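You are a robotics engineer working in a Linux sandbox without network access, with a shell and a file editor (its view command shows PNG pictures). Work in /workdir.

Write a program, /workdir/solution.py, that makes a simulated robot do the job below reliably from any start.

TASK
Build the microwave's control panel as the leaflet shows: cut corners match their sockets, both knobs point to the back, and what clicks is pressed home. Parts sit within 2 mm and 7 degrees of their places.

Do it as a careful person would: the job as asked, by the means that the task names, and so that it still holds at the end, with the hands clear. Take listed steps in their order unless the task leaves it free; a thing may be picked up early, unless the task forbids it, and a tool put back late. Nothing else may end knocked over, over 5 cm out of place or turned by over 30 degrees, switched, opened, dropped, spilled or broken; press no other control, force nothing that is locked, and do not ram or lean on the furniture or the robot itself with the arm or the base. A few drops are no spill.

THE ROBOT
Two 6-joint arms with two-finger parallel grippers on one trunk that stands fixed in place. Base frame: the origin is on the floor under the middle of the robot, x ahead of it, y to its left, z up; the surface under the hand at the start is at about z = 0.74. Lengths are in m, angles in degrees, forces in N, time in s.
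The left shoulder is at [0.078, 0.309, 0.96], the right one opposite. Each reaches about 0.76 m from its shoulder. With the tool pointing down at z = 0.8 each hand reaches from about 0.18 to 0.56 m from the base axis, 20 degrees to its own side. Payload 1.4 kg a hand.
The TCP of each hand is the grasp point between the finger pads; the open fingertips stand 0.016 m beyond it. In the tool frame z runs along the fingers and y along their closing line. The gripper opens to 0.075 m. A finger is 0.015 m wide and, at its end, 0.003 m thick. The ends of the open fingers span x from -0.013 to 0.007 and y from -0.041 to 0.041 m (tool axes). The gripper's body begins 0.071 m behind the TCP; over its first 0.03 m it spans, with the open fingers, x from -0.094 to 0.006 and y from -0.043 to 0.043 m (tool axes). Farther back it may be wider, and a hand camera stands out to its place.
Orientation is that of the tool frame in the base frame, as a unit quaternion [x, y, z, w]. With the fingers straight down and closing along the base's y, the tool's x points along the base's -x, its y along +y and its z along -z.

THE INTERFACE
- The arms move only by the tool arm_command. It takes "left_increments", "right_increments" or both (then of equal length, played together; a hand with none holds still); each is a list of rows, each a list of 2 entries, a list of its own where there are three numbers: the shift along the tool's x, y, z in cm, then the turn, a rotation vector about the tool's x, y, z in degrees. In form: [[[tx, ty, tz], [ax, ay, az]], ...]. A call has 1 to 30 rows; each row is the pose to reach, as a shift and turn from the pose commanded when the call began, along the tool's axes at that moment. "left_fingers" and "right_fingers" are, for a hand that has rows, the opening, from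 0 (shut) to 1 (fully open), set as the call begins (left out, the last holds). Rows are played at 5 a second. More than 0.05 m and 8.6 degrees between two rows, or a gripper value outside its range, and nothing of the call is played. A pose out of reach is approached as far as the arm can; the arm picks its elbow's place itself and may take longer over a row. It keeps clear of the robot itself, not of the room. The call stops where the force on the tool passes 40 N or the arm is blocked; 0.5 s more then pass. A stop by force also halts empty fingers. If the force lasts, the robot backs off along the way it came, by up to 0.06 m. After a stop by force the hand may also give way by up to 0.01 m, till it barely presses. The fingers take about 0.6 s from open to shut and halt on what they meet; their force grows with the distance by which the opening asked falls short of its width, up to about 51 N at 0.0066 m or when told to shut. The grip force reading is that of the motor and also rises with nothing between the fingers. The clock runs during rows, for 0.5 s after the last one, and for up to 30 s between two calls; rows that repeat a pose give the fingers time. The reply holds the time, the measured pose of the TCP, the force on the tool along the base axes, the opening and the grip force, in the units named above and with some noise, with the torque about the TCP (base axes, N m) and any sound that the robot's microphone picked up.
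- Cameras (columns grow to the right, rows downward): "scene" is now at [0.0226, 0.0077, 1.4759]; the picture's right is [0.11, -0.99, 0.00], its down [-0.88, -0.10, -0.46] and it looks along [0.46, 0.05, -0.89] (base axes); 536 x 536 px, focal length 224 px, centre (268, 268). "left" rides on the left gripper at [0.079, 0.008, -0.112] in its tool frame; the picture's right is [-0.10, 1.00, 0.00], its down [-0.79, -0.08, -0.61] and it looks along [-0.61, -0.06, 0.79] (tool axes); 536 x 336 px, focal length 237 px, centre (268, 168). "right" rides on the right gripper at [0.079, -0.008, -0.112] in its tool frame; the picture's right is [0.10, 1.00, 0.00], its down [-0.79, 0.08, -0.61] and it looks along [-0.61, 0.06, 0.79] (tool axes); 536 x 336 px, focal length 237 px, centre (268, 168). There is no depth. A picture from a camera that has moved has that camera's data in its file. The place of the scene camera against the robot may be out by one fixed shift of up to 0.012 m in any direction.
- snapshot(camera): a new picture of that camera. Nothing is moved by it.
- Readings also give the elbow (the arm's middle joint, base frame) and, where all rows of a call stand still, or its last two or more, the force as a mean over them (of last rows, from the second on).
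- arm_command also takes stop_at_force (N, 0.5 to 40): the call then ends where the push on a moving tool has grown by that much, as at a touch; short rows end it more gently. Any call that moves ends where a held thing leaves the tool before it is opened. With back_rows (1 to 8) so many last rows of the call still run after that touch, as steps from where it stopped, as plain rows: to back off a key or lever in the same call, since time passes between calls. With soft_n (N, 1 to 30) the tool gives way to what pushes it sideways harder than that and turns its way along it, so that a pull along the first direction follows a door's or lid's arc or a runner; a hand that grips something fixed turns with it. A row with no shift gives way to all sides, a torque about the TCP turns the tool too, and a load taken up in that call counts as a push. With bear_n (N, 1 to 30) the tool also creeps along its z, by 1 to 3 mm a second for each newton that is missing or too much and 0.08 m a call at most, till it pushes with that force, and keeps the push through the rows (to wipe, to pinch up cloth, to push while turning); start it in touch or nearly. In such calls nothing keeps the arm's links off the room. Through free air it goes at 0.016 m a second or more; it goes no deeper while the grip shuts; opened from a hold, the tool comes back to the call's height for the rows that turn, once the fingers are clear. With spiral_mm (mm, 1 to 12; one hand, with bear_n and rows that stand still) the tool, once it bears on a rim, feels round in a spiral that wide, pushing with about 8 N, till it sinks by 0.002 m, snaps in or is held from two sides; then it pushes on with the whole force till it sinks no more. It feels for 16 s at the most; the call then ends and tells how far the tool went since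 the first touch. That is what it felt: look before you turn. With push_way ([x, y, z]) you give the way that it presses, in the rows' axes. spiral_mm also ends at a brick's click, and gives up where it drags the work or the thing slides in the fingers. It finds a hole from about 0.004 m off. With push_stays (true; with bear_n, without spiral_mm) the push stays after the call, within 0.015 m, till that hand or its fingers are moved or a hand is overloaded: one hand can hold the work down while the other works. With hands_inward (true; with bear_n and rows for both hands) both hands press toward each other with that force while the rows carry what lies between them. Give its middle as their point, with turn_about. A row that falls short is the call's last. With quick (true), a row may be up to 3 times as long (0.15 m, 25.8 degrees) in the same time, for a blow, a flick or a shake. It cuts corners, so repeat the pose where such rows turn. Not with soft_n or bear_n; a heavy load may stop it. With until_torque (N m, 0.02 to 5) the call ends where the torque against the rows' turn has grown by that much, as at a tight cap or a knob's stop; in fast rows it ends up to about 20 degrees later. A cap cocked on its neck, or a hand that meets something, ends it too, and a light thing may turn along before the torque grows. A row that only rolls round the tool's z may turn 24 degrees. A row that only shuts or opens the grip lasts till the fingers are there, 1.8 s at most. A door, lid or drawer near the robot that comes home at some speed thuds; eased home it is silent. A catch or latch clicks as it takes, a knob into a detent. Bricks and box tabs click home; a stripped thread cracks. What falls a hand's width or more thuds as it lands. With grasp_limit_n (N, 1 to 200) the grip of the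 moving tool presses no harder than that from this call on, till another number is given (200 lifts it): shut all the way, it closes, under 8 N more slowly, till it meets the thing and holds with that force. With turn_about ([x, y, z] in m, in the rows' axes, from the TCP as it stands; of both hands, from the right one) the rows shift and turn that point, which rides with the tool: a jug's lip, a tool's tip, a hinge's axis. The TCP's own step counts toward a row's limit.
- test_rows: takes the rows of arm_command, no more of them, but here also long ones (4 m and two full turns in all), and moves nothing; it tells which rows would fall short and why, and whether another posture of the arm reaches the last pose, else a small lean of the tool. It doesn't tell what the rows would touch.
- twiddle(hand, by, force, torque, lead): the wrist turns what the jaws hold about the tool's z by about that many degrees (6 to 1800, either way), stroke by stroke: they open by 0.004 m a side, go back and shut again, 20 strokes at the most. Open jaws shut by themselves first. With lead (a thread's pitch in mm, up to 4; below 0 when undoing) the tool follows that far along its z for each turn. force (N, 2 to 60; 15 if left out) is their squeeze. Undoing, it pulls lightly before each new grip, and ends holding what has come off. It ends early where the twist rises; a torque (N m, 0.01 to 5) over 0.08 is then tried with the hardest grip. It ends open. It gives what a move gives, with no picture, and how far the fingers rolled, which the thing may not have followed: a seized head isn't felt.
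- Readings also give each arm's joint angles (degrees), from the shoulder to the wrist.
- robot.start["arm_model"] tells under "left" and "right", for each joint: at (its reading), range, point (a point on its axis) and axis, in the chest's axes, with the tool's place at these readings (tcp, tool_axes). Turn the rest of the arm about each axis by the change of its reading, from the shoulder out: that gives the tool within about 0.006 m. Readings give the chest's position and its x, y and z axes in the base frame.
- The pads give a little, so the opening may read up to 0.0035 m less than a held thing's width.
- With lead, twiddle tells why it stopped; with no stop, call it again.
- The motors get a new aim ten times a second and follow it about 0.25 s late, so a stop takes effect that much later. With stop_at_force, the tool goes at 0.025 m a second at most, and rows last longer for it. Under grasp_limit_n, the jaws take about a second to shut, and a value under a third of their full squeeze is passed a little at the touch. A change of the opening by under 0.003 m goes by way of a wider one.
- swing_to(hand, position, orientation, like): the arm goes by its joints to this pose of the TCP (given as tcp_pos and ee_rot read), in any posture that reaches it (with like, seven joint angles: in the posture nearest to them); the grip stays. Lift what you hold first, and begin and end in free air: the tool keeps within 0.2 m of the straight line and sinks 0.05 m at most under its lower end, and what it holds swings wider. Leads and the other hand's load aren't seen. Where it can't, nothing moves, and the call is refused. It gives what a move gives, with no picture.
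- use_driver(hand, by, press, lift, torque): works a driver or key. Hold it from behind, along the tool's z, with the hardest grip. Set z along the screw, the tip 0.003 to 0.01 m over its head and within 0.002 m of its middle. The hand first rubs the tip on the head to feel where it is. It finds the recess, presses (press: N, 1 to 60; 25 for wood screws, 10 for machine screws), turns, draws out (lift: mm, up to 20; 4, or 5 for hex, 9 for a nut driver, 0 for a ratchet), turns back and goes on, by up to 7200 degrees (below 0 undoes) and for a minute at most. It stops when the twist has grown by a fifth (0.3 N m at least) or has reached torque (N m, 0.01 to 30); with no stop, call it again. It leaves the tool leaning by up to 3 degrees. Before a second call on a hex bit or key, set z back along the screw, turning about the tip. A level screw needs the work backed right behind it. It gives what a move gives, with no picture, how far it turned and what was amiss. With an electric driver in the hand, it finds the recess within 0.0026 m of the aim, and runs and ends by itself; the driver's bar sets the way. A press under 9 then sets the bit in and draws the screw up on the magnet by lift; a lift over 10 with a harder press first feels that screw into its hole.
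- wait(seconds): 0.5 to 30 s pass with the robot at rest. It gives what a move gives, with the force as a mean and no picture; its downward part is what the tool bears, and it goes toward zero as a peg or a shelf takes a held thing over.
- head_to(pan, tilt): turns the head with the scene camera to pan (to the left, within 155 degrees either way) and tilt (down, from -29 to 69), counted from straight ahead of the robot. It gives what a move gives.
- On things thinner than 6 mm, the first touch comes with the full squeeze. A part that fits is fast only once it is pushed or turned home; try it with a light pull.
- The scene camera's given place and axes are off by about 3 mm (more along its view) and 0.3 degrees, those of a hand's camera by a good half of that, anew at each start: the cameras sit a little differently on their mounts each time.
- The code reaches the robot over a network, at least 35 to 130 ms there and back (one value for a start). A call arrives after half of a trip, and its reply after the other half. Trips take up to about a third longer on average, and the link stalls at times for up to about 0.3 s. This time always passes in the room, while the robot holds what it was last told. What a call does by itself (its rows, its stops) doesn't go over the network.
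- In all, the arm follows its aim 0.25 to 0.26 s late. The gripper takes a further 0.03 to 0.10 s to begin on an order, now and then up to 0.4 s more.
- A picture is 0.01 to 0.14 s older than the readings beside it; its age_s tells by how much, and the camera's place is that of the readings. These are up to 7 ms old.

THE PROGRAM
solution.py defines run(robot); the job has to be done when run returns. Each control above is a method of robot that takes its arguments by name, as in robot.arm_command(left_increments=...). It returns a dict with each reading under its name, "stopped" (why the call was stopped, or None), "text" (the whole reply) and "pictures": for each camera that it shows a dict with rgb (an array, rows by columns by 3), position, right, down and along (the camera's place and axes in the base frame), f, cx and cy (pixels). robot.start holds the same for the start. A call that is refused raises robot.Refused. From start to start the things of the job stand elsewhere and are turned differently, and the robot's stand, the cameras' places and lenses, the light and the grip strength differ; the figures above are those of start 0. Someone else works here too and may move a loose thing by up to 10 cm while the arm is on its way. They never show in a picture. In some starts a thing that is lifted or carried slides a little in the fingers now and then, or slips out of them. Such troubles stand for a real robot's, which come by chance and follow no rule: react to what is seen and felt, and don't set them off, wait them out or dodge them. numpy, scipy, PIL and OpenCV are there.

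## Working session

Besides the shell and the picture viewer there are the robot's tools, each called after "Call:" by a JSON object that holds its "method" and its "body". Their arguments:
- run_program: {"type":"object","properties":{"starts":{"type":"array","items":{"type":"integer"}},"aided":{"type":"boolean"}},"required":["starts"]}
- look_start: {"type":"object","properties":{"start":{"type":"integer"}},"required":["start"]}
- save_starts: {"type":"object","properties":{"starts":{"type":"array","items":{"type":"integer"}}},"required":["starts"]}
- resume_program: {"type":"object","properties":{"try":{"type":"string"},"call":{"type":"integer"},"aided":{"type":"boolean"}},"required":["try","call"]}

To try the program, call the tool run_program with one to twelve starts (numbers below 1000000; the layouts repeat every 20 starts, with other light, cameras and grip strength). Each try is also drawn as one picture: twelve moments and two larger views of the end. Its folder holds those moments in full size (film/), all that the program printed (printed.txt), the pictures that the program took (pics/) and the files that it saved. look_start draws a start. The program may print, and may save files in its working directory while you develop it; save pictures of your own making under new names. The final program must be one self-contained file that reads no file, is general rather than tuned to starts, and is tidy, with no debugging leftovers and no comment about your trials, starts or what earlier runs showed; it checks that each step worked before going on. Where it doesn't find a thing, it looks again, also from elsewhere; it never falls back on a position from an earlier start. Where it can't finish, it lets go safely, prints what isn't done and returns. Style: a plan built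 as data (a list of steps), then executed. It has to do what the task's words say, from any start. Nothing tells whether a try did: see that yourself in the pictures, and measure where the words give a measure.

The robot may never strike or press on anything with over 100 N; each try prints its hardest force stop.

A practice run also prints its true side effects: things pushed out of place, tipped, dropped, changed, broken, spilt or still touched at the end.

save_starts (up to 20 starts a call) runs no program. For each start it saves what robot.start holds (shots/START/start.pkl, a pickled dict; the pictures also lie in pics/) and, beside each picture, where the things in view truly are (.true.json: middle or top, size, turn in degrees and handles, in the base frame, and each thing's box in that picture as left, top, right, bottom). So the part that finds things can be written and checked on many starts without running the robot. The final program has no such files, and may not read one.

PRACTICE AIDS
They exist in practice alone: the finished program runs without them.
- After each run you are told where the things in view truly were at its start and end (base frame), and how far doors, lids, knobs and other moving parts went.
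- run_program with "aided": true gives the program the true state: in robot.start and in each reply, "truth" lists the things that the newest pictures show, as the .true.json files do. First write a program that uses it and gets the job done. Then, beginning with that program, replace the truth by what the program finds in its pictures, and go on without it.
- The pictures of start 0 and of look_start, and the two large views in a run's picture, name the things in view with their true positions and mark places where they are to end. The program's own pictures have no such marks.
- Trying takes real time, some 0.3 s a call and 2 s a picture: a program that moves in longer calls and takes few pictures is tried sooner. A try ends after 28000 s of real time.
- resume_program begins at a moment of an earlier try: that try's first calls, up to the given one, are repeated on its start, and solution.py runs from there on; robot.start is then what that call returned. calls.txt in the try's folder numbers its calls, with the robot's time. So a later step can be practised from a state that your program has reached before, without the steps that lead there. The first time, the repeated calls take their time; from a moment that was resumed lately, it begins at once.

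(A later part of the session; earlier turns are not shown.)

```bash
cd /workdir; cat src/j_handling.py
```

```text
# ---------------------------------------------------------------- looking about

CALIBRATION_VIEWS = ((0, -10, 15, 230, 33), (30, -45, 10, 200, 30), (60, 25, 22, 190, 40), (80, 0, 0, 200, 22), (10, -15, 38, 180, 58),
                     (-10, -85, 22, 180, 45), (70, 0, 5, 290, 42), (90, 50, 20, 170, 42))
SURVEY_VIEWS = ((45, 5, 95, 70, 0, 0), (15, 40, 70, 60, 0, 90), (5, 20, 110, 40, -30, 90), (-25, 40, 70, 50, 0, 90), (-35, 10, 120, 50, -30, 90),
                (-50, 0, 100, 75, 0, 0), (-35, 30, 90, 80, 0, -30), (-15, 40, 80, 60, 30, -90), (-25, 40, 70, 50, -30, -60),
                (-15, 40, 70, 50, -30, -60), (-5, 40, 70, 40, -30, -30), (0, 10, 85, 80, 0, 0))


def placed(things):
    return [(thing.kind.shape, thing.pose) for thing in things]


def terrain_of(bench, margin=4.0):
    held = [arm.held for arm in bench.arms]
    return Terrain(bench.board, placed(thing for thing in bench.things if thing not in held), margin)


def park(bench, arm):
    home = np.array([48 * arm.outward, 0, 100, 65, 0, 0.0])
    if np.abs(arm.joints - home).max() > 6:
        travel(arm, arm.pose_at(home), terrain_of(bench), headroom=50)


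def make_way(bench, arm):
    for other in bench.arms:
        if other is not arm:
            park(bench, other)


def viewpoint(arm, target, heading, pitch, distance, lean):
    """The tool pose whose camera sees the target from that distance, on a line that leans so far from the vertical."""
    R = pointing(heading, pitch)
    eye = target + distance * (turn(2, heading) @ turn(1, -lean))[:, 2]
    return frame(eye - R @ arm.mount[:3, 3], R)


def take_bearings(bench):
    """Finds the board and calibrates both arms on it."""
    for arm in bench.arms:
        bench.find_mount(arm)
        park(bench, arm)
    for arm in bench.arms:
        s = arm.outward
        for y, heading in ((30, -10), (-60, -25), (120, 0)):
            if bench.board is None:
                travel(arm, viewpoint(arm, np.array([520, s * y, 0]), s * heading, 15, 290, 32), terrain_of(bench))
                bench.look(arm)
        for y, heading, pitch, distance, lean in CALIBRATION_VIEWS:
            target = apply(bench.board, [-s * y, 0, 0])
            for more in range(0, 30, 5):
                T = viewpoint(arm, target, s * heading, pitch + more, distance, min(lean + more, 60))
                if arm.leeway(T) > 8:
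                    travel(arm, T, terrain_of(bench), headroom=70)
                    bench.look(arm)
                    break
        park(bench, arm)
    bench.board_sigmas = (0.01, 0.01, 0.001)


def look_around(bench, stray=0.0, wanted=lambda: False):
    """Surveys the whole table, or until something that is wanted shows; stray varies the views by some degrees."""
    for arm in bench.arms:
        make_way(bench, arm)
        for joints in SURVEY_VIEWS:
            joints = (joints + bench.rng.uniform(-stray, stray, 6) * [1, 0, 0, 0.3, 0.5, 2]) * arm.outward ** np.array([1, 0, 0, 0, 1, 1])
            travel(arm, arm.pose_at(joints), terrain_of(bench), FULL_OPENING, headroom=70)
            bench.survey(bench.look(arm))
            if wanted():
                return


def views_of(bench, spot, distance, swings):
    """Yields views of a spot from that distance, swung round it by these angles, with the arm that gets there best."""
    arm = min(bench.arms, key=lambda arm: apart(arm.root, spot) + 0.5 * apart(arm.pose, spot))
    make_way(bench, arm)
    toward = np.degrees(np.arctan2(*(spot - arm.root)[1::-1, 3]))
    terrain = terrain_of(bench)
    for swing in swings:
        poses = (viewpoint(arm, spot[:3, 3], toward + swing, pitch, distance, pitch + 18) for pitch in (15, 25, 35, 0, 45, -15))
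        pose = next((pose for pose in poses if arm.leeway(pose) > 5 and terrain.clearance(pose, hand_points(FULL_OPENING)) > 15
                     and reachable(arm, pose, 0)), None)
        if pose is not None:
            travel(arm, pose, terrain, FULL_OPENING, headroom=40)
            yield bench.look(arm, learn=False)


# ---------------------------------------------------------------- taking up and setting down

SLIDES = np.vstack([lattice([0], [0, 4, 8], [-18, -8, 8, 18]), lattice([0], [-3, 0, 3, 6, 9, 12], [0]), lattice([-2.5, 2.5], [0], [0])])


def spread(*sigmas):
    return np.diag(np.array(sigmas, float) ** 2)


def along_sight(eye, pose, sigma):
    """The covariance of a shift of the pose along the line of sight."""
    ray = np.r_[unit(apply(inv(pose), eye)), 0, 0, 0]
    return sigma ** 2 * np.outer(ray, ray)


def refine(view, camera, kind, pose, doubt, blockers=(), blur=0.6):
    """Updates a part's pose of that covariance from a picture taken at that camera pose; its size there may be off by blur pixels.

    The fit's support is not a number where too little of the part shows.
    """
    T = inv(camera) @ pose
    size_bias = along_sight(camera[:3, 3], pose, blur * T[2, 3] ** 2 / (view.focus * kind.size[:2].mean()))
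    prior = np.linalg.inv(doubt)
    fit = fit_edges(view, kind.shape, T, prior, blockers, bias=size_bias + spread(0.05, 0.05, 0.05, 0.5, 0.5, 0.1))
    if kind in KNOBS:
        fit.pose = by_pointer(view, kind, fit.pose, 24)
    return Fit(camera @ fit.pose, prior + fit.information, fit.support if fit.count > 30 else np.nan, fit.count, fit.evidence)


def nearest_turn(kind, pose, like):
    """The same placing of a symmetric part, turned to be closest to another."""
    angle = yaw_of(like) - yaw_of(pose)
    return pose @ frame(yaw=angle - wrap(angle, kind.period))


def reachable(arm, T, height):
    path = np.vstack([np.linspace(arm.joints, arm.joints_at(raised(T, height + 60)), 5)[1:], arm.joints_at(raised(T, np.array([height, 0]))),
                      arm.joints_at(frame([-8, 0, -6]) @ T)])
    return arm.allows(path)


def rise(arm, height):
    """Lifts the hand straight up, or as nearly so as the arm reaches."""
    T = raised(arm.pose, height)
    if arm.leeway(T) > 0:
        arm.glide(T, learn=False)
    else:
        arm.follow(lifted(arm.joints[None], np.array([height])), pace=0.6, learn=False)
    if height > 20:
        arm.realign()


def inspect(bench, arm, thing):
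    """Looks at a loose part from close by, and returns the view if it lies as known."""
    kind, view = thing.kind, bench.look(arm)
    if thing.askew:
        fit = refine(view, view.pose, kind, thing.pose, spread(1.5, 1.5, 1.5, 4, 4, 4), bench.around(view, thing))
    else:
        fit = recognise(view, kind, thing.pose, bench.around(view, thing))
    pose, support = nearest_turn(kind, fit.pose, thing.pose), fit.support
    note('  inspect', pose[:3, 3], yaw_of(pose), support, truth_at(pose, 25))  #D
    if not support > 0.6:
        bench.forget(thing, thing.pose)
        bench.survey(view)
        raise Trouble(f'the {kind.name} is not where it was')
    before, thing.pose, thing.score, thing.distance = thing.pose, pose, support, 200
    if abs(gap(before, pose)[5]) > 12:
        raise Trouble(f'the {kind.name} lies another way round')
    return view


def pick(bench, thing, choices):
    """Takes a part up in the first of these ways that the robot allows, and returns the hold as it turned out."""
    kind = thing.kind
    for cost, hold, opening in choices[:30]:
        make_way(bench, hold.arm)
        if reachable(hold.arm, thing.pose @ hold.tool, HOVER):
            break
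        thing.tried += (hold,)
    else:
        raise Trouble(f'no hand can take the {kind.name}')
    arm = hold.arm
    note('PICK', kind.name, thing.pose[:2, 3], yaw_of(thing.pose), arm.side, 'cost', cost, 'width', hold.grip.width, 'opening', opening, 'pitch', np.degrees(np.arcsin(-hold.tool[2, 0])), 'heading', wrap(yaw_of(thing.pose @ hold.tool) - 180))  #D
    travel(arm, raised(thing.pose @ hold.tool, HOVER), terrain_of(bench), opening)
    view = inspect(bench, arm, thing)
    thing.tried += (hold,)
    doubt = along_sight(view.pose[:3, 3], thing.pose, 1.0 if view.anchored else 2.0) + spread(0.5, 0.5, 0.3, 0.6, 0.6, 2)
    pose = view.to_arm @ thing.pose

    def tool():
        return (pose if thing.askew else level(pose, pose[2, 3])) @ hold.tool

    def follow_up(motion):
        view = bench.look(arm, anchor=False)
        fit = refine(view, view.pose, kind, pose, doubt + motion, bench.around(view, thing))
        note('  track', gap(pose, fit.pose), fit.support, 'z', fit.pose[2, 3], 'tool', gap(fit.pose @ hold.tool, arm.pose))  #D
        if fit.support < 0.4:
            raise Trouble(f'lost sight of the {kind.name}')
        return fit.pose, fit.doubt

    arm.settle(raised(tool(), 14), 2.5, 4)
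    pose, doubt = follow_up(spread(0.5, 0.5, 0.3, 0.1, 0.1, 0.3))
    for _ in range(3):
        arm.settle(tool(), 1.8, 1.1)
        pose, doubt = follow_up(spread(0.4, 0.4, 0.25, 0.1, 0.1, 0.3))
        miss = arm.pose[:3, 3] - (pose @ hold.tool)[:3, 3]
        if np.hypot(*miss[:2]) < 2.5 and abs(miss[2]) < 1.5:
            break
    if miss[2] > 4:
        raise Trouble(f'the fingers do not get down beside the {kind.name}')
    if hold.grip.width < 10:
        arm.work([(2, raised(tool(), -2), 0 * UP), (2, raised(tool(), -2), -UP)], PAD[0])
    arm.grip(0)
    note('  gripped', arm.opening, arm.reply[f'{arm.side}_grasp_force'])  #D
    if abs(arm.opening + 1.3 - hold.grip.width) > 3.5:
        raise Trouble(f'the fingers missed the {kind.name}')
    arm.held, arm.in_hand = thing, pinched(kind, hold.grip, inv(arm.pose) @ pose)
    arm.hand_doubt = in_pads(arm, np.eye(4), 0.8, 0.3, 0.8, 0.4, 1.0, 0.4) + doubt * np.outer(*2 * [[1, 1, 1, 0, 0, 0]])
    arm.hand_doubt[5, 5] += 25 * kind.round
    arm.hand_doubt[2, 2] -= 0.55
    thing.askew = False
    check_hold(bench, arm, bench.look(arm, anchor=False), 0.6)
    rise(arm, 25)
    check_hold(bench, arm, bench.look(arm, anchor=False), 0.6)
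    return Hold(arm, inv(arm.in_hand), hold.grip)


def pinched(kind, grip, in_hand):
    """Where shutting fingers leave a part: midway between the pads, with the sides that they meet flat against them."""
    centre = frame([grip.x, 0, grip.tip + 3])
    T = in_hand @ centre
    across = T[1, :3] * [1, 1, 0]
    across = T[:3, :3] @ unit(across if kind.round else np.round(across))
    axis = np.cross(across, [0, 1, 0])
    return frame(T[:3, 3] * [1, 0, 1], rot(unit(axis) * np.degrees(np.arcsin(np.linalg.norm(axis)))) @ T[:3, :3]) @ inv(centre)


def in_pads(arm, axes, *sigmas):
    """The covariance of the held part's pose for these spreads of a shift and turn between the pads, along axes of the tool."""
    across = carry_over(inv(arm.in_hand) @ frame([0, 0, 11]) @ axes)
    return across @ spread(*sigmas) @ across.T


def check_hold(bench, arm, view, blur=2.5):
    """Measures anew how the part sits in the hand; it may have slid down, or turned about the line between the pads."""
    kind, blockers = arm.held.kind, bench.around(view, arm.held)
    if arm.opening < EMPTY:
        raise Trouble(f'the {kind.name} slipped out')
    plumb = frame(R=turn(1, np.degrees(np.arctan2(-arm.pose[2, 0], -arm.pose[2, 2]))))
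    doubt = arm.hand_doubt + in_pads(arm, plumb, 0.12, 0.08, 0.5, 0.05, 0.6, 0.05) + spread(0, 0, 0, 0, 0, kind.round)
    best = refine(view, arm.mount, kind, arm.in_hand, doubt, blockers, blur)
    if best.support < 0.78 and kind is not FUSE:
        doubt, pads = doubt + in_pads(arm, plumb, 0.7, 0.1, 2, 0.1, 3, 0.1), frame([0, 0, 11]) @ plumb

        def plausibility(fit):
            aside, _, drop, _, swing, _ = gap(inv(fit.pose) @ pads, inv(arm.in_hand) @ pads)
            return fit.evidence - 0.012 * abs(swing) - 0.04 * abs(aside) - 0.03 * max(0, drop - 8) - 0.01 * max(0, -drop)

        others = [refine(view, arm.mount, kind, pads @ nudge([aside, 0, drop, 0, swing, 0]) @ inv(pads) @ arm.in_hand, doubt, blockers)
                  for aside, drop, swing in SLIDES]
        others = [fit for fit in others if fit.support > 0 and apply(inv(fit.pose), PAD)[:, 2].min() < kind.top]
        best = max([best, *others], key=lambda fit: plausibility(fit) + 0.05 * (fit is best))
    note('  in hand', gap(arm.in_hand, best.pose), best.support, 'opening', arm.opening)  #D
    if np.abs(gap(arm.in_hand, best.pose) / [1, 1, 1, 3, 3, 3]).max() > 1.6: note('NOTE slid', np.round(gap(arm.in_hand, best.pose)).astype(int).tolist(), best.support)  #D
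    if best.support < 0.42:
        raise Trouble(f'the {kind.name} has shifted in the fingers')
    arm.in_hand, arm.hand_doubt = best.pose, best.doubt


def let_go(bench, hold, pose):
    """Opens the fingers halfway to whatever stands beside them and rises straight up, leaving the part at that pose."""
    arm, terrain = hold.arm, terrain_of(bench, margin=0.3)
    tool = raised(pose @ inv(arm.in_hand), 2)
    free = next((more for more in range(2, 28) if terrain.clearance(tool, finger_points(hold.grip.width + more)) < 0), 28)
    if arm.load.any():
        arm.relax()
    arm.held.pose, arm.held = pose, None
    arm.grip(min(hold.grip.width + np.clip(free / 2, 4, 0.7 * hold.grip.room), FULL_OPENING))
    rise(arm, 32)


def put(bench, hold, spot):
    """Sets the held part down on the table."""
    arm = hold.arm
    note('PUT', spot[:2, 3], yaw_of(spot))  #D
    travel(arm, raised(spot, 20) @ inv(arm.in_hand), terrain_of(bench))
    view = bench.look(arm)
    check_hold(bench, arm, view)
    down = view.to_arm @ spot @ inv(arm.in_hand)
    arm.work([(3, raised(down, 4), 0 * UP), (3, raised(down, -2), 0 * UP), (3, raised(down, -2), -2 * UP)], foot_of(hold))
    note('  down', gap(view.to_arm @ spot, arm.pose @ arm.in_hand))  #D
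    let_go(bench, hold, level(inv(view.to_arm) @ arm.pose @ arm.in_hand))


def foot_of(hold):
    """The point of the held part's foot that lies under the fingers, in the tool's frame."""
    return apply(hold.arm.in_hand, [hold.grip.x, 0, 0])
```

```bash
cd /workdir; cat src/k_seating.py src/l_job.py dev/x_full.py
```

```text
# ---------------------------------------------------------------- seating parts

BESIDE_BOARD = np.array([0, -65, 48.0])


@dataclass(eq=False)
class Step:
    """One part of the leaflet.

    x: its place along the board; foot: its foot's height over the board when home; entry: that height when it first meets its seat;
    way: how it is brought in; press: where it is pressed till it clicks, if it does; plug: the size of what has to mate.
    """
    kind: Kind
    x: float
    foot: float
    entry: float
    way: callable
    press: tuple = None
    plug: tuple = None

    def seats(self, board):
        return board @ frame([self.x, 0, self.foot], yaw=np.arange(0, 360, self.kind.period))


def shove(pose, down=0.0, along=(0, 0), rows=2):
    """A stroke: the part goes to the pose while it is pressed down and pushed sideways."""
    return rows, pose, np.array([*along, -down], float)


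class Seating:
    """A held part over its seat. Poses and forces are given in the seat's frame."""

    def __init__(self, bench, hold, step, goal):
        self.bench, self.hold, self.arm, self.step, self.goal = bench, hold, hold.arm, step, goal
        self.mouth, self.view, self.clicks = step.entry - step.foot, None, clicks(bench)

    def tool(self, pose):
        return self.view.to_arm @ self.goal @ pose @ inv(self.arm.in_hand)

    @property
    def part(self):
        """Where the part is by the arm's readings."""
        return inv(self.view.to_arm @ self.goal) @ self.arm.pose @ self.arm.in_hand

    @property
    def miss(self):
        return gap(frame(), self.part)

    def look(self, learn=False):
        earlier, self.view = self.view, self.bench.look(self.arm, learn=learn)
        if earlier is not None and earlier.anchored and not self.view.anchored and not learn:
            self.view.to_arm, self.view.anchored = earlier.to_arm, True
        check_hold(self.bench, self.arm, self.view)
        note('  MISS', self.view.anchored, self.miss, truth_at(self.goal))  #D

    def hover(self, pose, within=1.5):
        for _ in range(3):
            self.arm.settle(self.tool(pose), within / 1.5, 2.5)
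            self.look()
            if apart(self.part, pose) + abs(np.radians(gap(pose, self.part)[5])) * self.step.kind.size[0] / 5 < within:
                break

    def work(self, *strokes):
        self.arm.work([(rows, self.tool(pose), self.goal[:3, :3] @ force) for rows, pose, force in strokes], foot_of(self.hold))
        note('   felt', strokes[-1][2], self.miss)  #D

    def land(self, pose, force):
        """Comes down by position, and pushes only once it must be in touch: a push into free air would carry the soft arm aside."""
        self.work(shove(raised(pose, 1)), shove(raised(pose, -2)), shove(raised(pose, -2), force))

    def lift_off(self):
        self.arm.relax()
        rise(self.arm, max(4, self.mouth + 6 - self.miss[2]))

    def gauge(self):
        """Corrects the part's distance from the camera, knowing that its foot rests on the seat's mouth."""
        part, eye = self.part, apply(self.part @ inv(self.arm.in_hand), self.arm.mount[:3, 3])
        sight = unit(apply(part, [0, 0, 8]) - eye)
        shift = sight * (self.mouth - part[2, 3]) / sight[2]
        note('  gauge', shift @ sight)  #D
        if np.linalg.norm(shift) < 4.5:
            self.arm.in_hand = self.arm.in_hand @ inv(part) @ frame(0.7 * shift) @ part

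    def clicked(self):
        return clicks(self.bench) > self.clicks

    def is_in(self):
        miss = self.miss
        return -4 < miss[2] < 0.5 * self.mouth and np.hypot(*miss[:2]) < 3.5


def clicks(bench):
    """How many parts are clicked home, going by the sounds of those that went in and those that came out again."""
    return bench.sounds.count('snap') - bench.sounds.count('pop')


def corner_first(seating, sense, offset):
    """Dips one corner, slides it against the seat's walls and then stands the part up, so that errors of some mm don't matter."""
    step, arm, mouth = seating.step, seating.arm, seating.mouth
    plug = np.array(step.plug or step.kind.size[:2])
    corners = unit(disc(2, corners=8)) if step.kind.round else rect(2, 2)
    dip = 3.0 if step.kind.round else np.clip(0.11 * plug.min(), 1.5, 3.0)
    terrain = terrain_of(seating.bench, margin=1.0)

    def canted(corner, back, height=0.0):
        slope = np.degrees(np.arctan(np.minimum(dip / plug, 0.22))) * corner
        return nudge([*(-sense * back * corner), mouth + height, -slope[1], slope[0], 0])

    def awkwardness(corner):
        tool = seating.tool(canted(corner, offset))
        squeeze = terrain.clearance(raised(inv(seating.view.to_arm) @ tool, 1), hand_points(arm.opening + 1.5)) < 0
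        return 3 * squeeze + sense * unit(corner) @ inv(arm.in_hand)[:2, 0]

    corners = [corner for corner in corners if arm.leeway(seating.tool(canted(corner, offset, 6))) > 0]
    for corner in (4 * sorted(corners, key=awkwardness))[:4]:
        note(' way', corner)  #D
        along = sense * unit(corner)
        seating.hover(canted(corner, offset, 6))
        seating.land(canted(corner, offset), 2.2)
        for push in (1.0, 1.8, 2.6):
            seating.work(shove(canted(corner, -0.6, -2), 2.2, push * along, 3))
            if seating.miss[:2] @ along > 4:
                break
        else:
            seating.work(shove(frame([0, 0, mouth - 3]), 3, 1.5 * along, 4), shove(frame(), 6, rows=4), shove(frame(), 6),
                         shove(frame(), 2, rows=3))
        if seating.clicked():
            return True
        seating.look()
        if seating.is_in():
            return True
        if np.hypot(*seating.miss[:2]) < 6 and tilt_of(seating.part) < 4:
            seating.gauge()
        seating.lift_off()
    return False


def into_socket(seating):
    return corner_first(seating, 1, 2.6)


def over_peg(seating):
    return corner_first(seating, -1, 1.7 if seating.step.kind.round else 2.0)


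def onto_clips(seating):
    """Lays the fuse into the mouths of its clips, with the fingers between the two."""
    for _ in range(6):
        seating.hover(frame([0, 0, seating.mouth + 5]), 1.2)
        seating.land(frame([0, 0, seating.mouth]), 1.5)
        seating.arm.relax()
        seating.look()
        x, y, z = seating.miss[:3] - [0, 0, seating.mouth]
        note('NOTE lay', x, y, z)  #D
        if abs(x) < 1.3 and abs(y) < 3 and z < 4:
            return True
        seating.lift_off()
    return False


def onto_posts(seating):
    """Lowers the fascia over the shafts; once they are through, the pointed posts lead it on while it is wiggled and pressed."""
    def heights():
        return apply(seating.part, POSTS)[:, 2]

    seating.arm.glide(seating.tool(frame(BESIDE_BOARD * UP)))
    seating.arm.settle(seating.tool(frame([0, 0, 32])), 2, 3)
    wiggled = 0
    for aim in ((0, 0), (0, 0), *disc(2.2, corners=4), *disc(3.4, corners=6)):
        note(' way', aim)  #D
        seating.hover(frame([*aim, seating.mouth + 9]), 1.0)
        seating.land(frame([*aim, seating.mouth + 1]), 1.0)
        seating.look()
        if heights().mean() < seating.mouth + 1.2:
            for force, twist in ((2.5, 0), (3.5, 0.4), (3.5, -0.4), (6, 0.4), (6, -0.4), (9, 0)):
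                seating.work(shove(frame([0, 0, heights().mean() - 2], yaw=twist), force, rows=4))
                note('    ends', heights())  #D
                if heights().max() < 6.5:
                    return True
            seating.look()  #D
            wiggled += 1
        seating.lift_off()
        if wiggled == 2:
            break
    return False


def seat(bench, hold, step, goal):
    """Brings the held part into its seat and lets it go."""
    arm, seating = hold.arm, Seating(bench, hold, step, goal)
    note('SEAT', yaw_of(goal), 'pitch', np.degrees(np.arcsin(-hold.tool[2, 0])), 'heading', wrap(yaw_of(goal @ hold.tool) - 180), 'leeway', arm.leeway(goal @ hold.tool), 'tip', apply(hold.tool, PAD)[:, 2].min())  #D
    travel(arm, goal @ frame(BESIDE_BOARD if step.kind is FASCIA else [0, 0, seating.mouth + 16]) @ inv(arm.in_hand), terrain_of(bench))
    seating.look(learn=True)
    if not step.way(seating):
        raise Trouble(f'the {step.kind.name} does not go in')
    for force in (13, 20) if step.press and step.kind is not FUSE else ():
        if not seating.clicked():
            seating.work(shove(frame(), force, rows=5), shove(frame(), force), shove(frame(), 2, rows=4))
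    arm.held.fitted = True
    let_go(bench, hold, goal)


def hand_for(bench, tools, opening, terrain):
    """The arm that takes one of these tool poses most easily, and the index of that pose."""
    costs = np.array([strain(arm, raised(tools, 3), opening, terrain) + np.abs(gap(arm.pose, tools)[:, 3:]).sum(1) / 300
                      + (apart(arm.pose, tools) > 100) for arm in bench.arms])
    for side, i in np.column_stack(np.unravel_index(np.argsort(costs, None)[:8], costs.shape)):
        arm = bench.arms[side]
        make_way(bench, arm)
        if np.isfinite(costs[side, i]) and reachable(arm, tools[i], 20):
            return arm, i
    raise Trouble('no hand reaches there')


def poke(bench, thing, point, forces=(10, 17, 24)):
    """Presses on a part with the shut fingertips, harder and harder till something clicks."""
    headings = (-30, 0, 30) if thing.kind is FUSE else range(-90, 91, 30)
    tools = np.array([grasp(Grip(0, heading, 0, 0), pitch) for heading in headings for pitch in PITCHES])
    tips = np.array([PAD[(PAD @ tool[2, :3]).argmin()] for tool in tools])
    tools = frame(apply(thing.pose, point) - apply(tools, tips[:, None])[:, 0]) @ tools
    arm, i = hand_for(bench, tools, 0, terrain_of(bench, margin=1.0))
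    note('POKE', thing.kind.name, arm.side, 'pitch', np.degrees(np.arcsin(-tools[i][2, 0])), 'heading', wrap(yaw_of(tools[i]) - 180))  #D
    travel(arm, raised(tools[i], 22), terrain_of(bench), 0)
    tool, before = bench.look(arm, learn=False).to_arm @ tools[i], clicks(bench)
    proud = 4.7 if thing.kind is FUSE else 1.5
    arm.settle(raised(tool, proud + 5), 0.9, 2.5)
    try:
        arm.work([(3, raised(tool, proud - 3), 0 * UP), (2, raised(tool, proud - 3), -3 * UP)], tips[i])
        for force in forces:
            note('  poked', force, arm.pose[:3, 3] - tool[:3, 3])  #D
            if clicks(bench) > before or apart(arm.pose, tool) > 5:
                break
            arm.work([(5, tool, -force * UP), (1, tool, -force * UP)], tips[i])
        arm.relax()
    except Stopped:
        pass
    rise(arm, 30)


def centre_fuse(bench, fuse):
    """Shuts the fingers round the fuse's ends and its clips together, as low as the end stops allow, which sets it between them."""
    tools = fuse.pose @ np.array([grasp(Grip(0, heading, 32, 1.9), pitch) for heading in (0, 180) for pitch in PITCHES])
    arm, i = hand_for(bench, tools, 43, terrain_of(bench, margin=1.0))
    note('NOTE centre')  #D
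    travel(arm, raised(tools[i], 22), terrain_of(bench), 43)
    tool = bench.look(arm, learn=False).to_arm @ tools[i]
    for higher in (0, 1.1, 2.2, 3.3):
        arm.settle(raised(tool, higher), 1.5, 0.7)
        arm.relax()
        arm.grip(0)
        width = arm.opening
        note('NOTE width', arm.opening, arm.pose[2, 3] - tool[2, 3])  #D
        arm.grip(43)
        if width < 32.5:
            break
    rise(arm, 30)


def how_it_sits(bench, views, step, thing):
    """The pose of a part that has been let go in its seat, and the fit's support. It may lean, or lie on the seat's mouth."""
    kind, mouth = thing.kind, step.entry - step.foot
    if kind is FUSE:
        doubt, starts = spread(0.3, 2, 0.5, 3, 0.1, 1), [frame([0, y, z]) for y in (0, -3, 3) for z in (0, mouth)]
    else:
        leans = [(angle * x, angle * y) for angle in (9, 18, 30) for x, y in ((1, 0), (0, 1), (-1, 0), (0, -1)) if kind is not FASCIA]
        doubt = spread(0.7, 0.7, 1.5, 3, 3, 2)
        starts = [frame(), frame([0, 0, mouth])] + [frame([0, 0, 6]) @ nudge([0, 0, 0, *lean, 0]) @ frame([0, 0, -6]) for lean in leans]
    found = []
    for start in starts:
        pose, known, supports = thing.pose @ start, doubt, []
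        for view in views:
            fit = refine(view, view.pose, kind, pose, known, bench.around(view, thing), 2.5)
            pose, known = fit.pose, fit.doubt
            supports += [] if np.isnan(fit.support) else [fit.support]
        found.append((pose, np.mean(supports or 0)))
    bonus = 0.0 if kind is FUSE else 0.1
    pose, support = max(found, key=lambda entry: entry[1] + bonus * (entry is found[0]))
    note('  AFTER', kind.name, len(views), gap(thing.pose, pose), support, found[0][1], truth_at(thing.pose))  #D
    return pose, support


# ---------------------------------------------------------------- the job

PLAN = [
    Step(FUSE, -18, 5.1, 9.8, onto_clips, press=(0, 0, 6)),
    Step(BUZZER, 50, 0, RIM, into_socket, press=(0, 0, 13)),
    Step(RELAY, -74, 0, RIM, into_socket, press=(0, 0, 16.5)),
    Step(DISPLAY, -114, 0, RIM, into_socket, press=(0, 0, 17)),
    Step(TIMER, 14, 0, RIM, into_socket),
    Step(SELECTOR, -44, 0, RIM, into_socket),
    Step(SWITCH, 74, 0, RIM, into_socket, press=(0, 0, 15.5)),
    Step(SWITCH, 98, 0, RIM, into_socket, press=(0, 0, 15.5)),
    Step(PLUNGER, 126, 0, RIM, into_socket),
    Step(START_KEY, 98, 9, 13.4, over_peg, plug=(12, 20)),
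    Step(STOP_KEY, 74, 9, 13.4, over_peg, plug=(12, 20)),
    Step(FASCIA, 0, 7.5, 18, onto_posts, press=(-15, 0, 16)),
    Step(BEZEL, -114, 20.4, 23.5, into_socket, press=(0, 0, 3.4), plug=(42.8, 18.3)),
    Step(SMALL_KNOB, -44, 24.5, 34, over_peg, press=(0, 0, 17), plug=(6, 6)),
    Step(LARGE_KNOB, 14, 24.5, 34, over_peg, press=(0, 0, 17), plug=(6, 6)),
]
COVER = [step.kind for step in PLAN].index(FASCIA)


def look_at(bench, spot, wanted):
    """Surveys a spot on the table from close by and from several sides, until something that is wanted shows."""
    for view in views_of(bench, level(spot), 260, (0, 45, -45)):
        bench.survey(view)
        if wanted():
            return


def find(bench, kind):
    """The likeliest loose part of that kind; if none is known, it is looked for where it was last, among surplus sightings, and everywhere."""
    def candidates():
        return [thing for thing in bench.loose() if thing.kind is kind]

    if kind in bench.missed:
        spot = bench.missed.pop(kind)
        if not any(apart(thing.pose, spot) < 120 and thing.score > 0.6 for thing in candidates()):
            look_at(bench, spot, lambda: any(apart(thing.pose, spot) < 120 for thing in candidates()))
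    for thing in sorted(bench.loose(), key=worth):
        if not candidates() and sum(other.kind is thing.kind for other in bench.loose()) > bench.lacks(thing.kind):
            thing.score = min(thing.score, 0.3)
            look_at(bench, thing.pose, candidates)
    if not candidates():
        look_around(bench, 10, candidates)
    if not candidates():
        raise Trouble(f'the {kind.name} is nowhere to be seen')
    return max(candidates(), key=worth)


def others_than(bench, thing):
    return placed(other for other in bench.things if other is not thing)


def first_reachable(hold, choices):
    for _, pose, is_seat in choices:
        if reachable(hold.arm, pose @ hold.tool, 25):
            return pose, is_seat
    raise Trouble('the hand can take its part nowhere')


def clear_the_way(bench, thing, seats):
    """Moves aside the loose part that stands most in the way of the hand."""
    movable = [other for other in bench.loose() if other is not thing and other.kind.grips and apart(other.pose, thing.pose) < 280]
    ways = Routes(bench, thing.kind, placed(other for other in bench.things if other not in (thing, *movable)), seats).picks(thing)
    if not ways or not movable:
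        raise Trouble(f'no hand can take the {thing.kind.name}')
    _, hold, opening = ways[0]
    blocker = min(movable, key=lambda other: Terrain(None, placed([other])).clearance(thing.pose @ hold.tool, hand_points(opening))
                  + apart(other.pose, thing.pose) / 1000)
    routes = Routes(bench, blocker.kind, others_than(bench, blocker) + [(ELBOW_ROOM, level(thing.pose @ hold.tool))])
    hold = pick(bench, blocker, routes.picks(blocker))
    put(bench, hold, first_reachable(hold, routes.puts(hold, blocker.pose))[0])


def bring(bench, step, thing):
    """Takes a part to its seat, changing grip on the table as often as needed."""
    seats = step.seats(bench.board)
    for _ in range(6):
        routes = Routes(bench, step.kind, others_than(bench, thing), seats)
        choices = routes.picks(thing)
        if not choices:
            clear_the_way(bench, thing, seats)
            continue
        hold = pick(bench, thing, choices)
        pose, is_seat = first_reachable(hold, routes.puts(hold, thing.pose))
        if is_seat:
            return seat(bench, hold, step, pose)
        put(bench, hold, pose)
    raise Trouble(f'the {step.kind.name} comes no nearer to its seat')


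def set_down(bench, arm):
    """Puts a held part on the nearest free spot of the table."""
    kind, here = arm.held.kind, arm.pose @ arm.in_hand
    hold = Hold(arm, inv(arm.in_hand), min(kind.grips, key=lambda grip: abs(grip.width - arm.opening)))
    put(bench, hold, first_reachable(hold, Ground(bench, kind, others_than(bench, arm.held)).rests(hold, here))[0])


def recover(bench):
    """Gets the hands free and clear after trouble."""
    for arm in bench.arms:
        if arm.held is not None and arm.opening > EMPTY:
            rise(arm, 25)
            set_down(bench, arm)
        elif arm.held is not None:
            bench.forget(arm.held, arm.pose @ arm.in_hand)
            arm.held = None
        if terrain_of(bench).clearance(arm.pose, hand_points(arm.opening)) < 15:
            arm.grip(min(arm.opening + 6, FULL_OPENING))
            rise(arm, 35)


def fitted_in(bench, step):
    return next((thing for thing in bench.things if thing.fitted and thing.kind is step.kind
                 and apart(thing.pose, step.seats(bench.board)[0]) < 5), None)


def sits_right(step, thing, pose, support):
    miss = np.abs(gap(thing.pose, pose))
    if thing.kind is FUSE:
        return support > 0.55 and miss[0] < 2.5
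    return support > 0.55 and np.hypot(*miss[:2]) < 1.8 and miss[2] < 2.6 and np.hypot(*miss[3:5]) < 5.5 and miss[5] < 6.5


def examine(bench, step, thing):
    """How far a part in its seat is off. If a look from several sides bears out that it sits wrong, it counts as loose again."""
    arm = min(bench.arms, key=lambda arm: apart(arm.pose, thing.pose))
    views = [bench.look(arm, learn=False)] if apart(arm.pose, thing.pose) < 45 else []
    pose, support = how_it_sits(bench, views, step, thing) if views else (thing.pose, 0.0)
    if not sits_right(step, thing, pose, support):
        views = list(views_of(bench, raised(thing.pose, 12), 185, (-40, 40)))
        pose, support = how_it_sits(bench, views, step, thing)
    if not sits_right(step, thing, pose, support):
        thing.fitted, thing.askew, thing.pose = False, True, pose
        if support < 0.55:
            bench.forget(thing, pose)
        raise Trouble(f'the {thing.kind.name} does not sit right')
    return gap(thing.pose, pose)


def unlatched(bench):
    """How many of the fitted parts that click are not clicked home."""
    return sum(step.press is not None and fitted_in(bench, step) is not None for step in PLAN) - clicks(bench)


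def latch_fuse(bench, step, fuse):
    """Presses the fuse in once it is seen to lie between the end stops. If nothing ever clicks, the clips are empty."""
    for _ in range(3):
        examine(bench, step, fuse)
        for _ in range(3):
            centre_fuse(bench, fuse)
            if abs(examine(bench, step, fuse)[1]) < 0.7:
                break
        poke(bench, fuse, step.press)
        if unlatched(bench) <= 0 and abs(examine(bench, step, fuse)[1]) < 1.5:
            return
    if unlatched(bench) > 0:
        bench.forget(fuse, fuse.pose)
    raise Trouble('the fuse does not go home')


def make_fast(bench, step):
    """Checks a part that has been let go and presses it till it clicks, and after it any neighbour that was heard to come out."""
    thing = fitted_in(bench, step)
    if thing.kind is FUSE:
        latch_fuse(bench, step, thing)
    elif step.press is None or thing.kind in KNOBS:
        examine(bench, step, thing)
    covered = fitted_in(bench, PLAN[COVER]) is not None
    for other in sorted(PLAN[COVER:] if covered else PLAN, key=lambda other: abs(other.x - step.x)):
        if unlatched(bench) > 0 and other.press is not None and fitted_in(bench, other) is not None:
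            examine(bench, other, fitted_in(bench, other))
            poke(bench, fitted_in(bench, other), other.press)
    if unlatched(bench) > 0:
        note('NOTE UNLATCHED')  #D
        bench.sounds += ['snap'] * unlatched(bench)


def review(bench, steps):
    """Goes over the parts that merely rest in their seats, as the hands may have brushed them since."""
    for step in steps:
        if step.press is None or step.kind in KNOBS or fitted_in(bench, step) is None:
            carry_out(bench, step)


def carry_out(bench, step):
    for _ in range(7):
        try:
            if fitted_in(bench, step) is None:
                if step is PLAN[COVER]:
                    review(bench, PLAN[:COVER])
                bring(bench, step, find(bench, step.kind))
            make_fast(bench, step)
            return
        except Trouble as trouble:
            note('TROUBLE', trouble)  #D
            recover(bench)
    raise Trouble(f'the {step.kind.name} could not be fitted')


def run(robot):
    bench = Bench(robot)
    done = 0
    try:
        take_bearings(bench)
        look_around(bench)
        checkpoint(bench)
        for step in PLAN:
            carry_out(bench, step)
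            done += 1
            checkpoint(bench)
        review(bench, PLAN[COVER:])
        for arm in bench.arms:
            park(bench, arm)
    except Exception as e:
        import traceback
        note('CRASH', traceback.format_exc())
        print('CRASH', repr(e)[:100])
    print(done, 'done; cpu', round(time.process_time()), 'real', round(time.time() - DBG['t0']))
```

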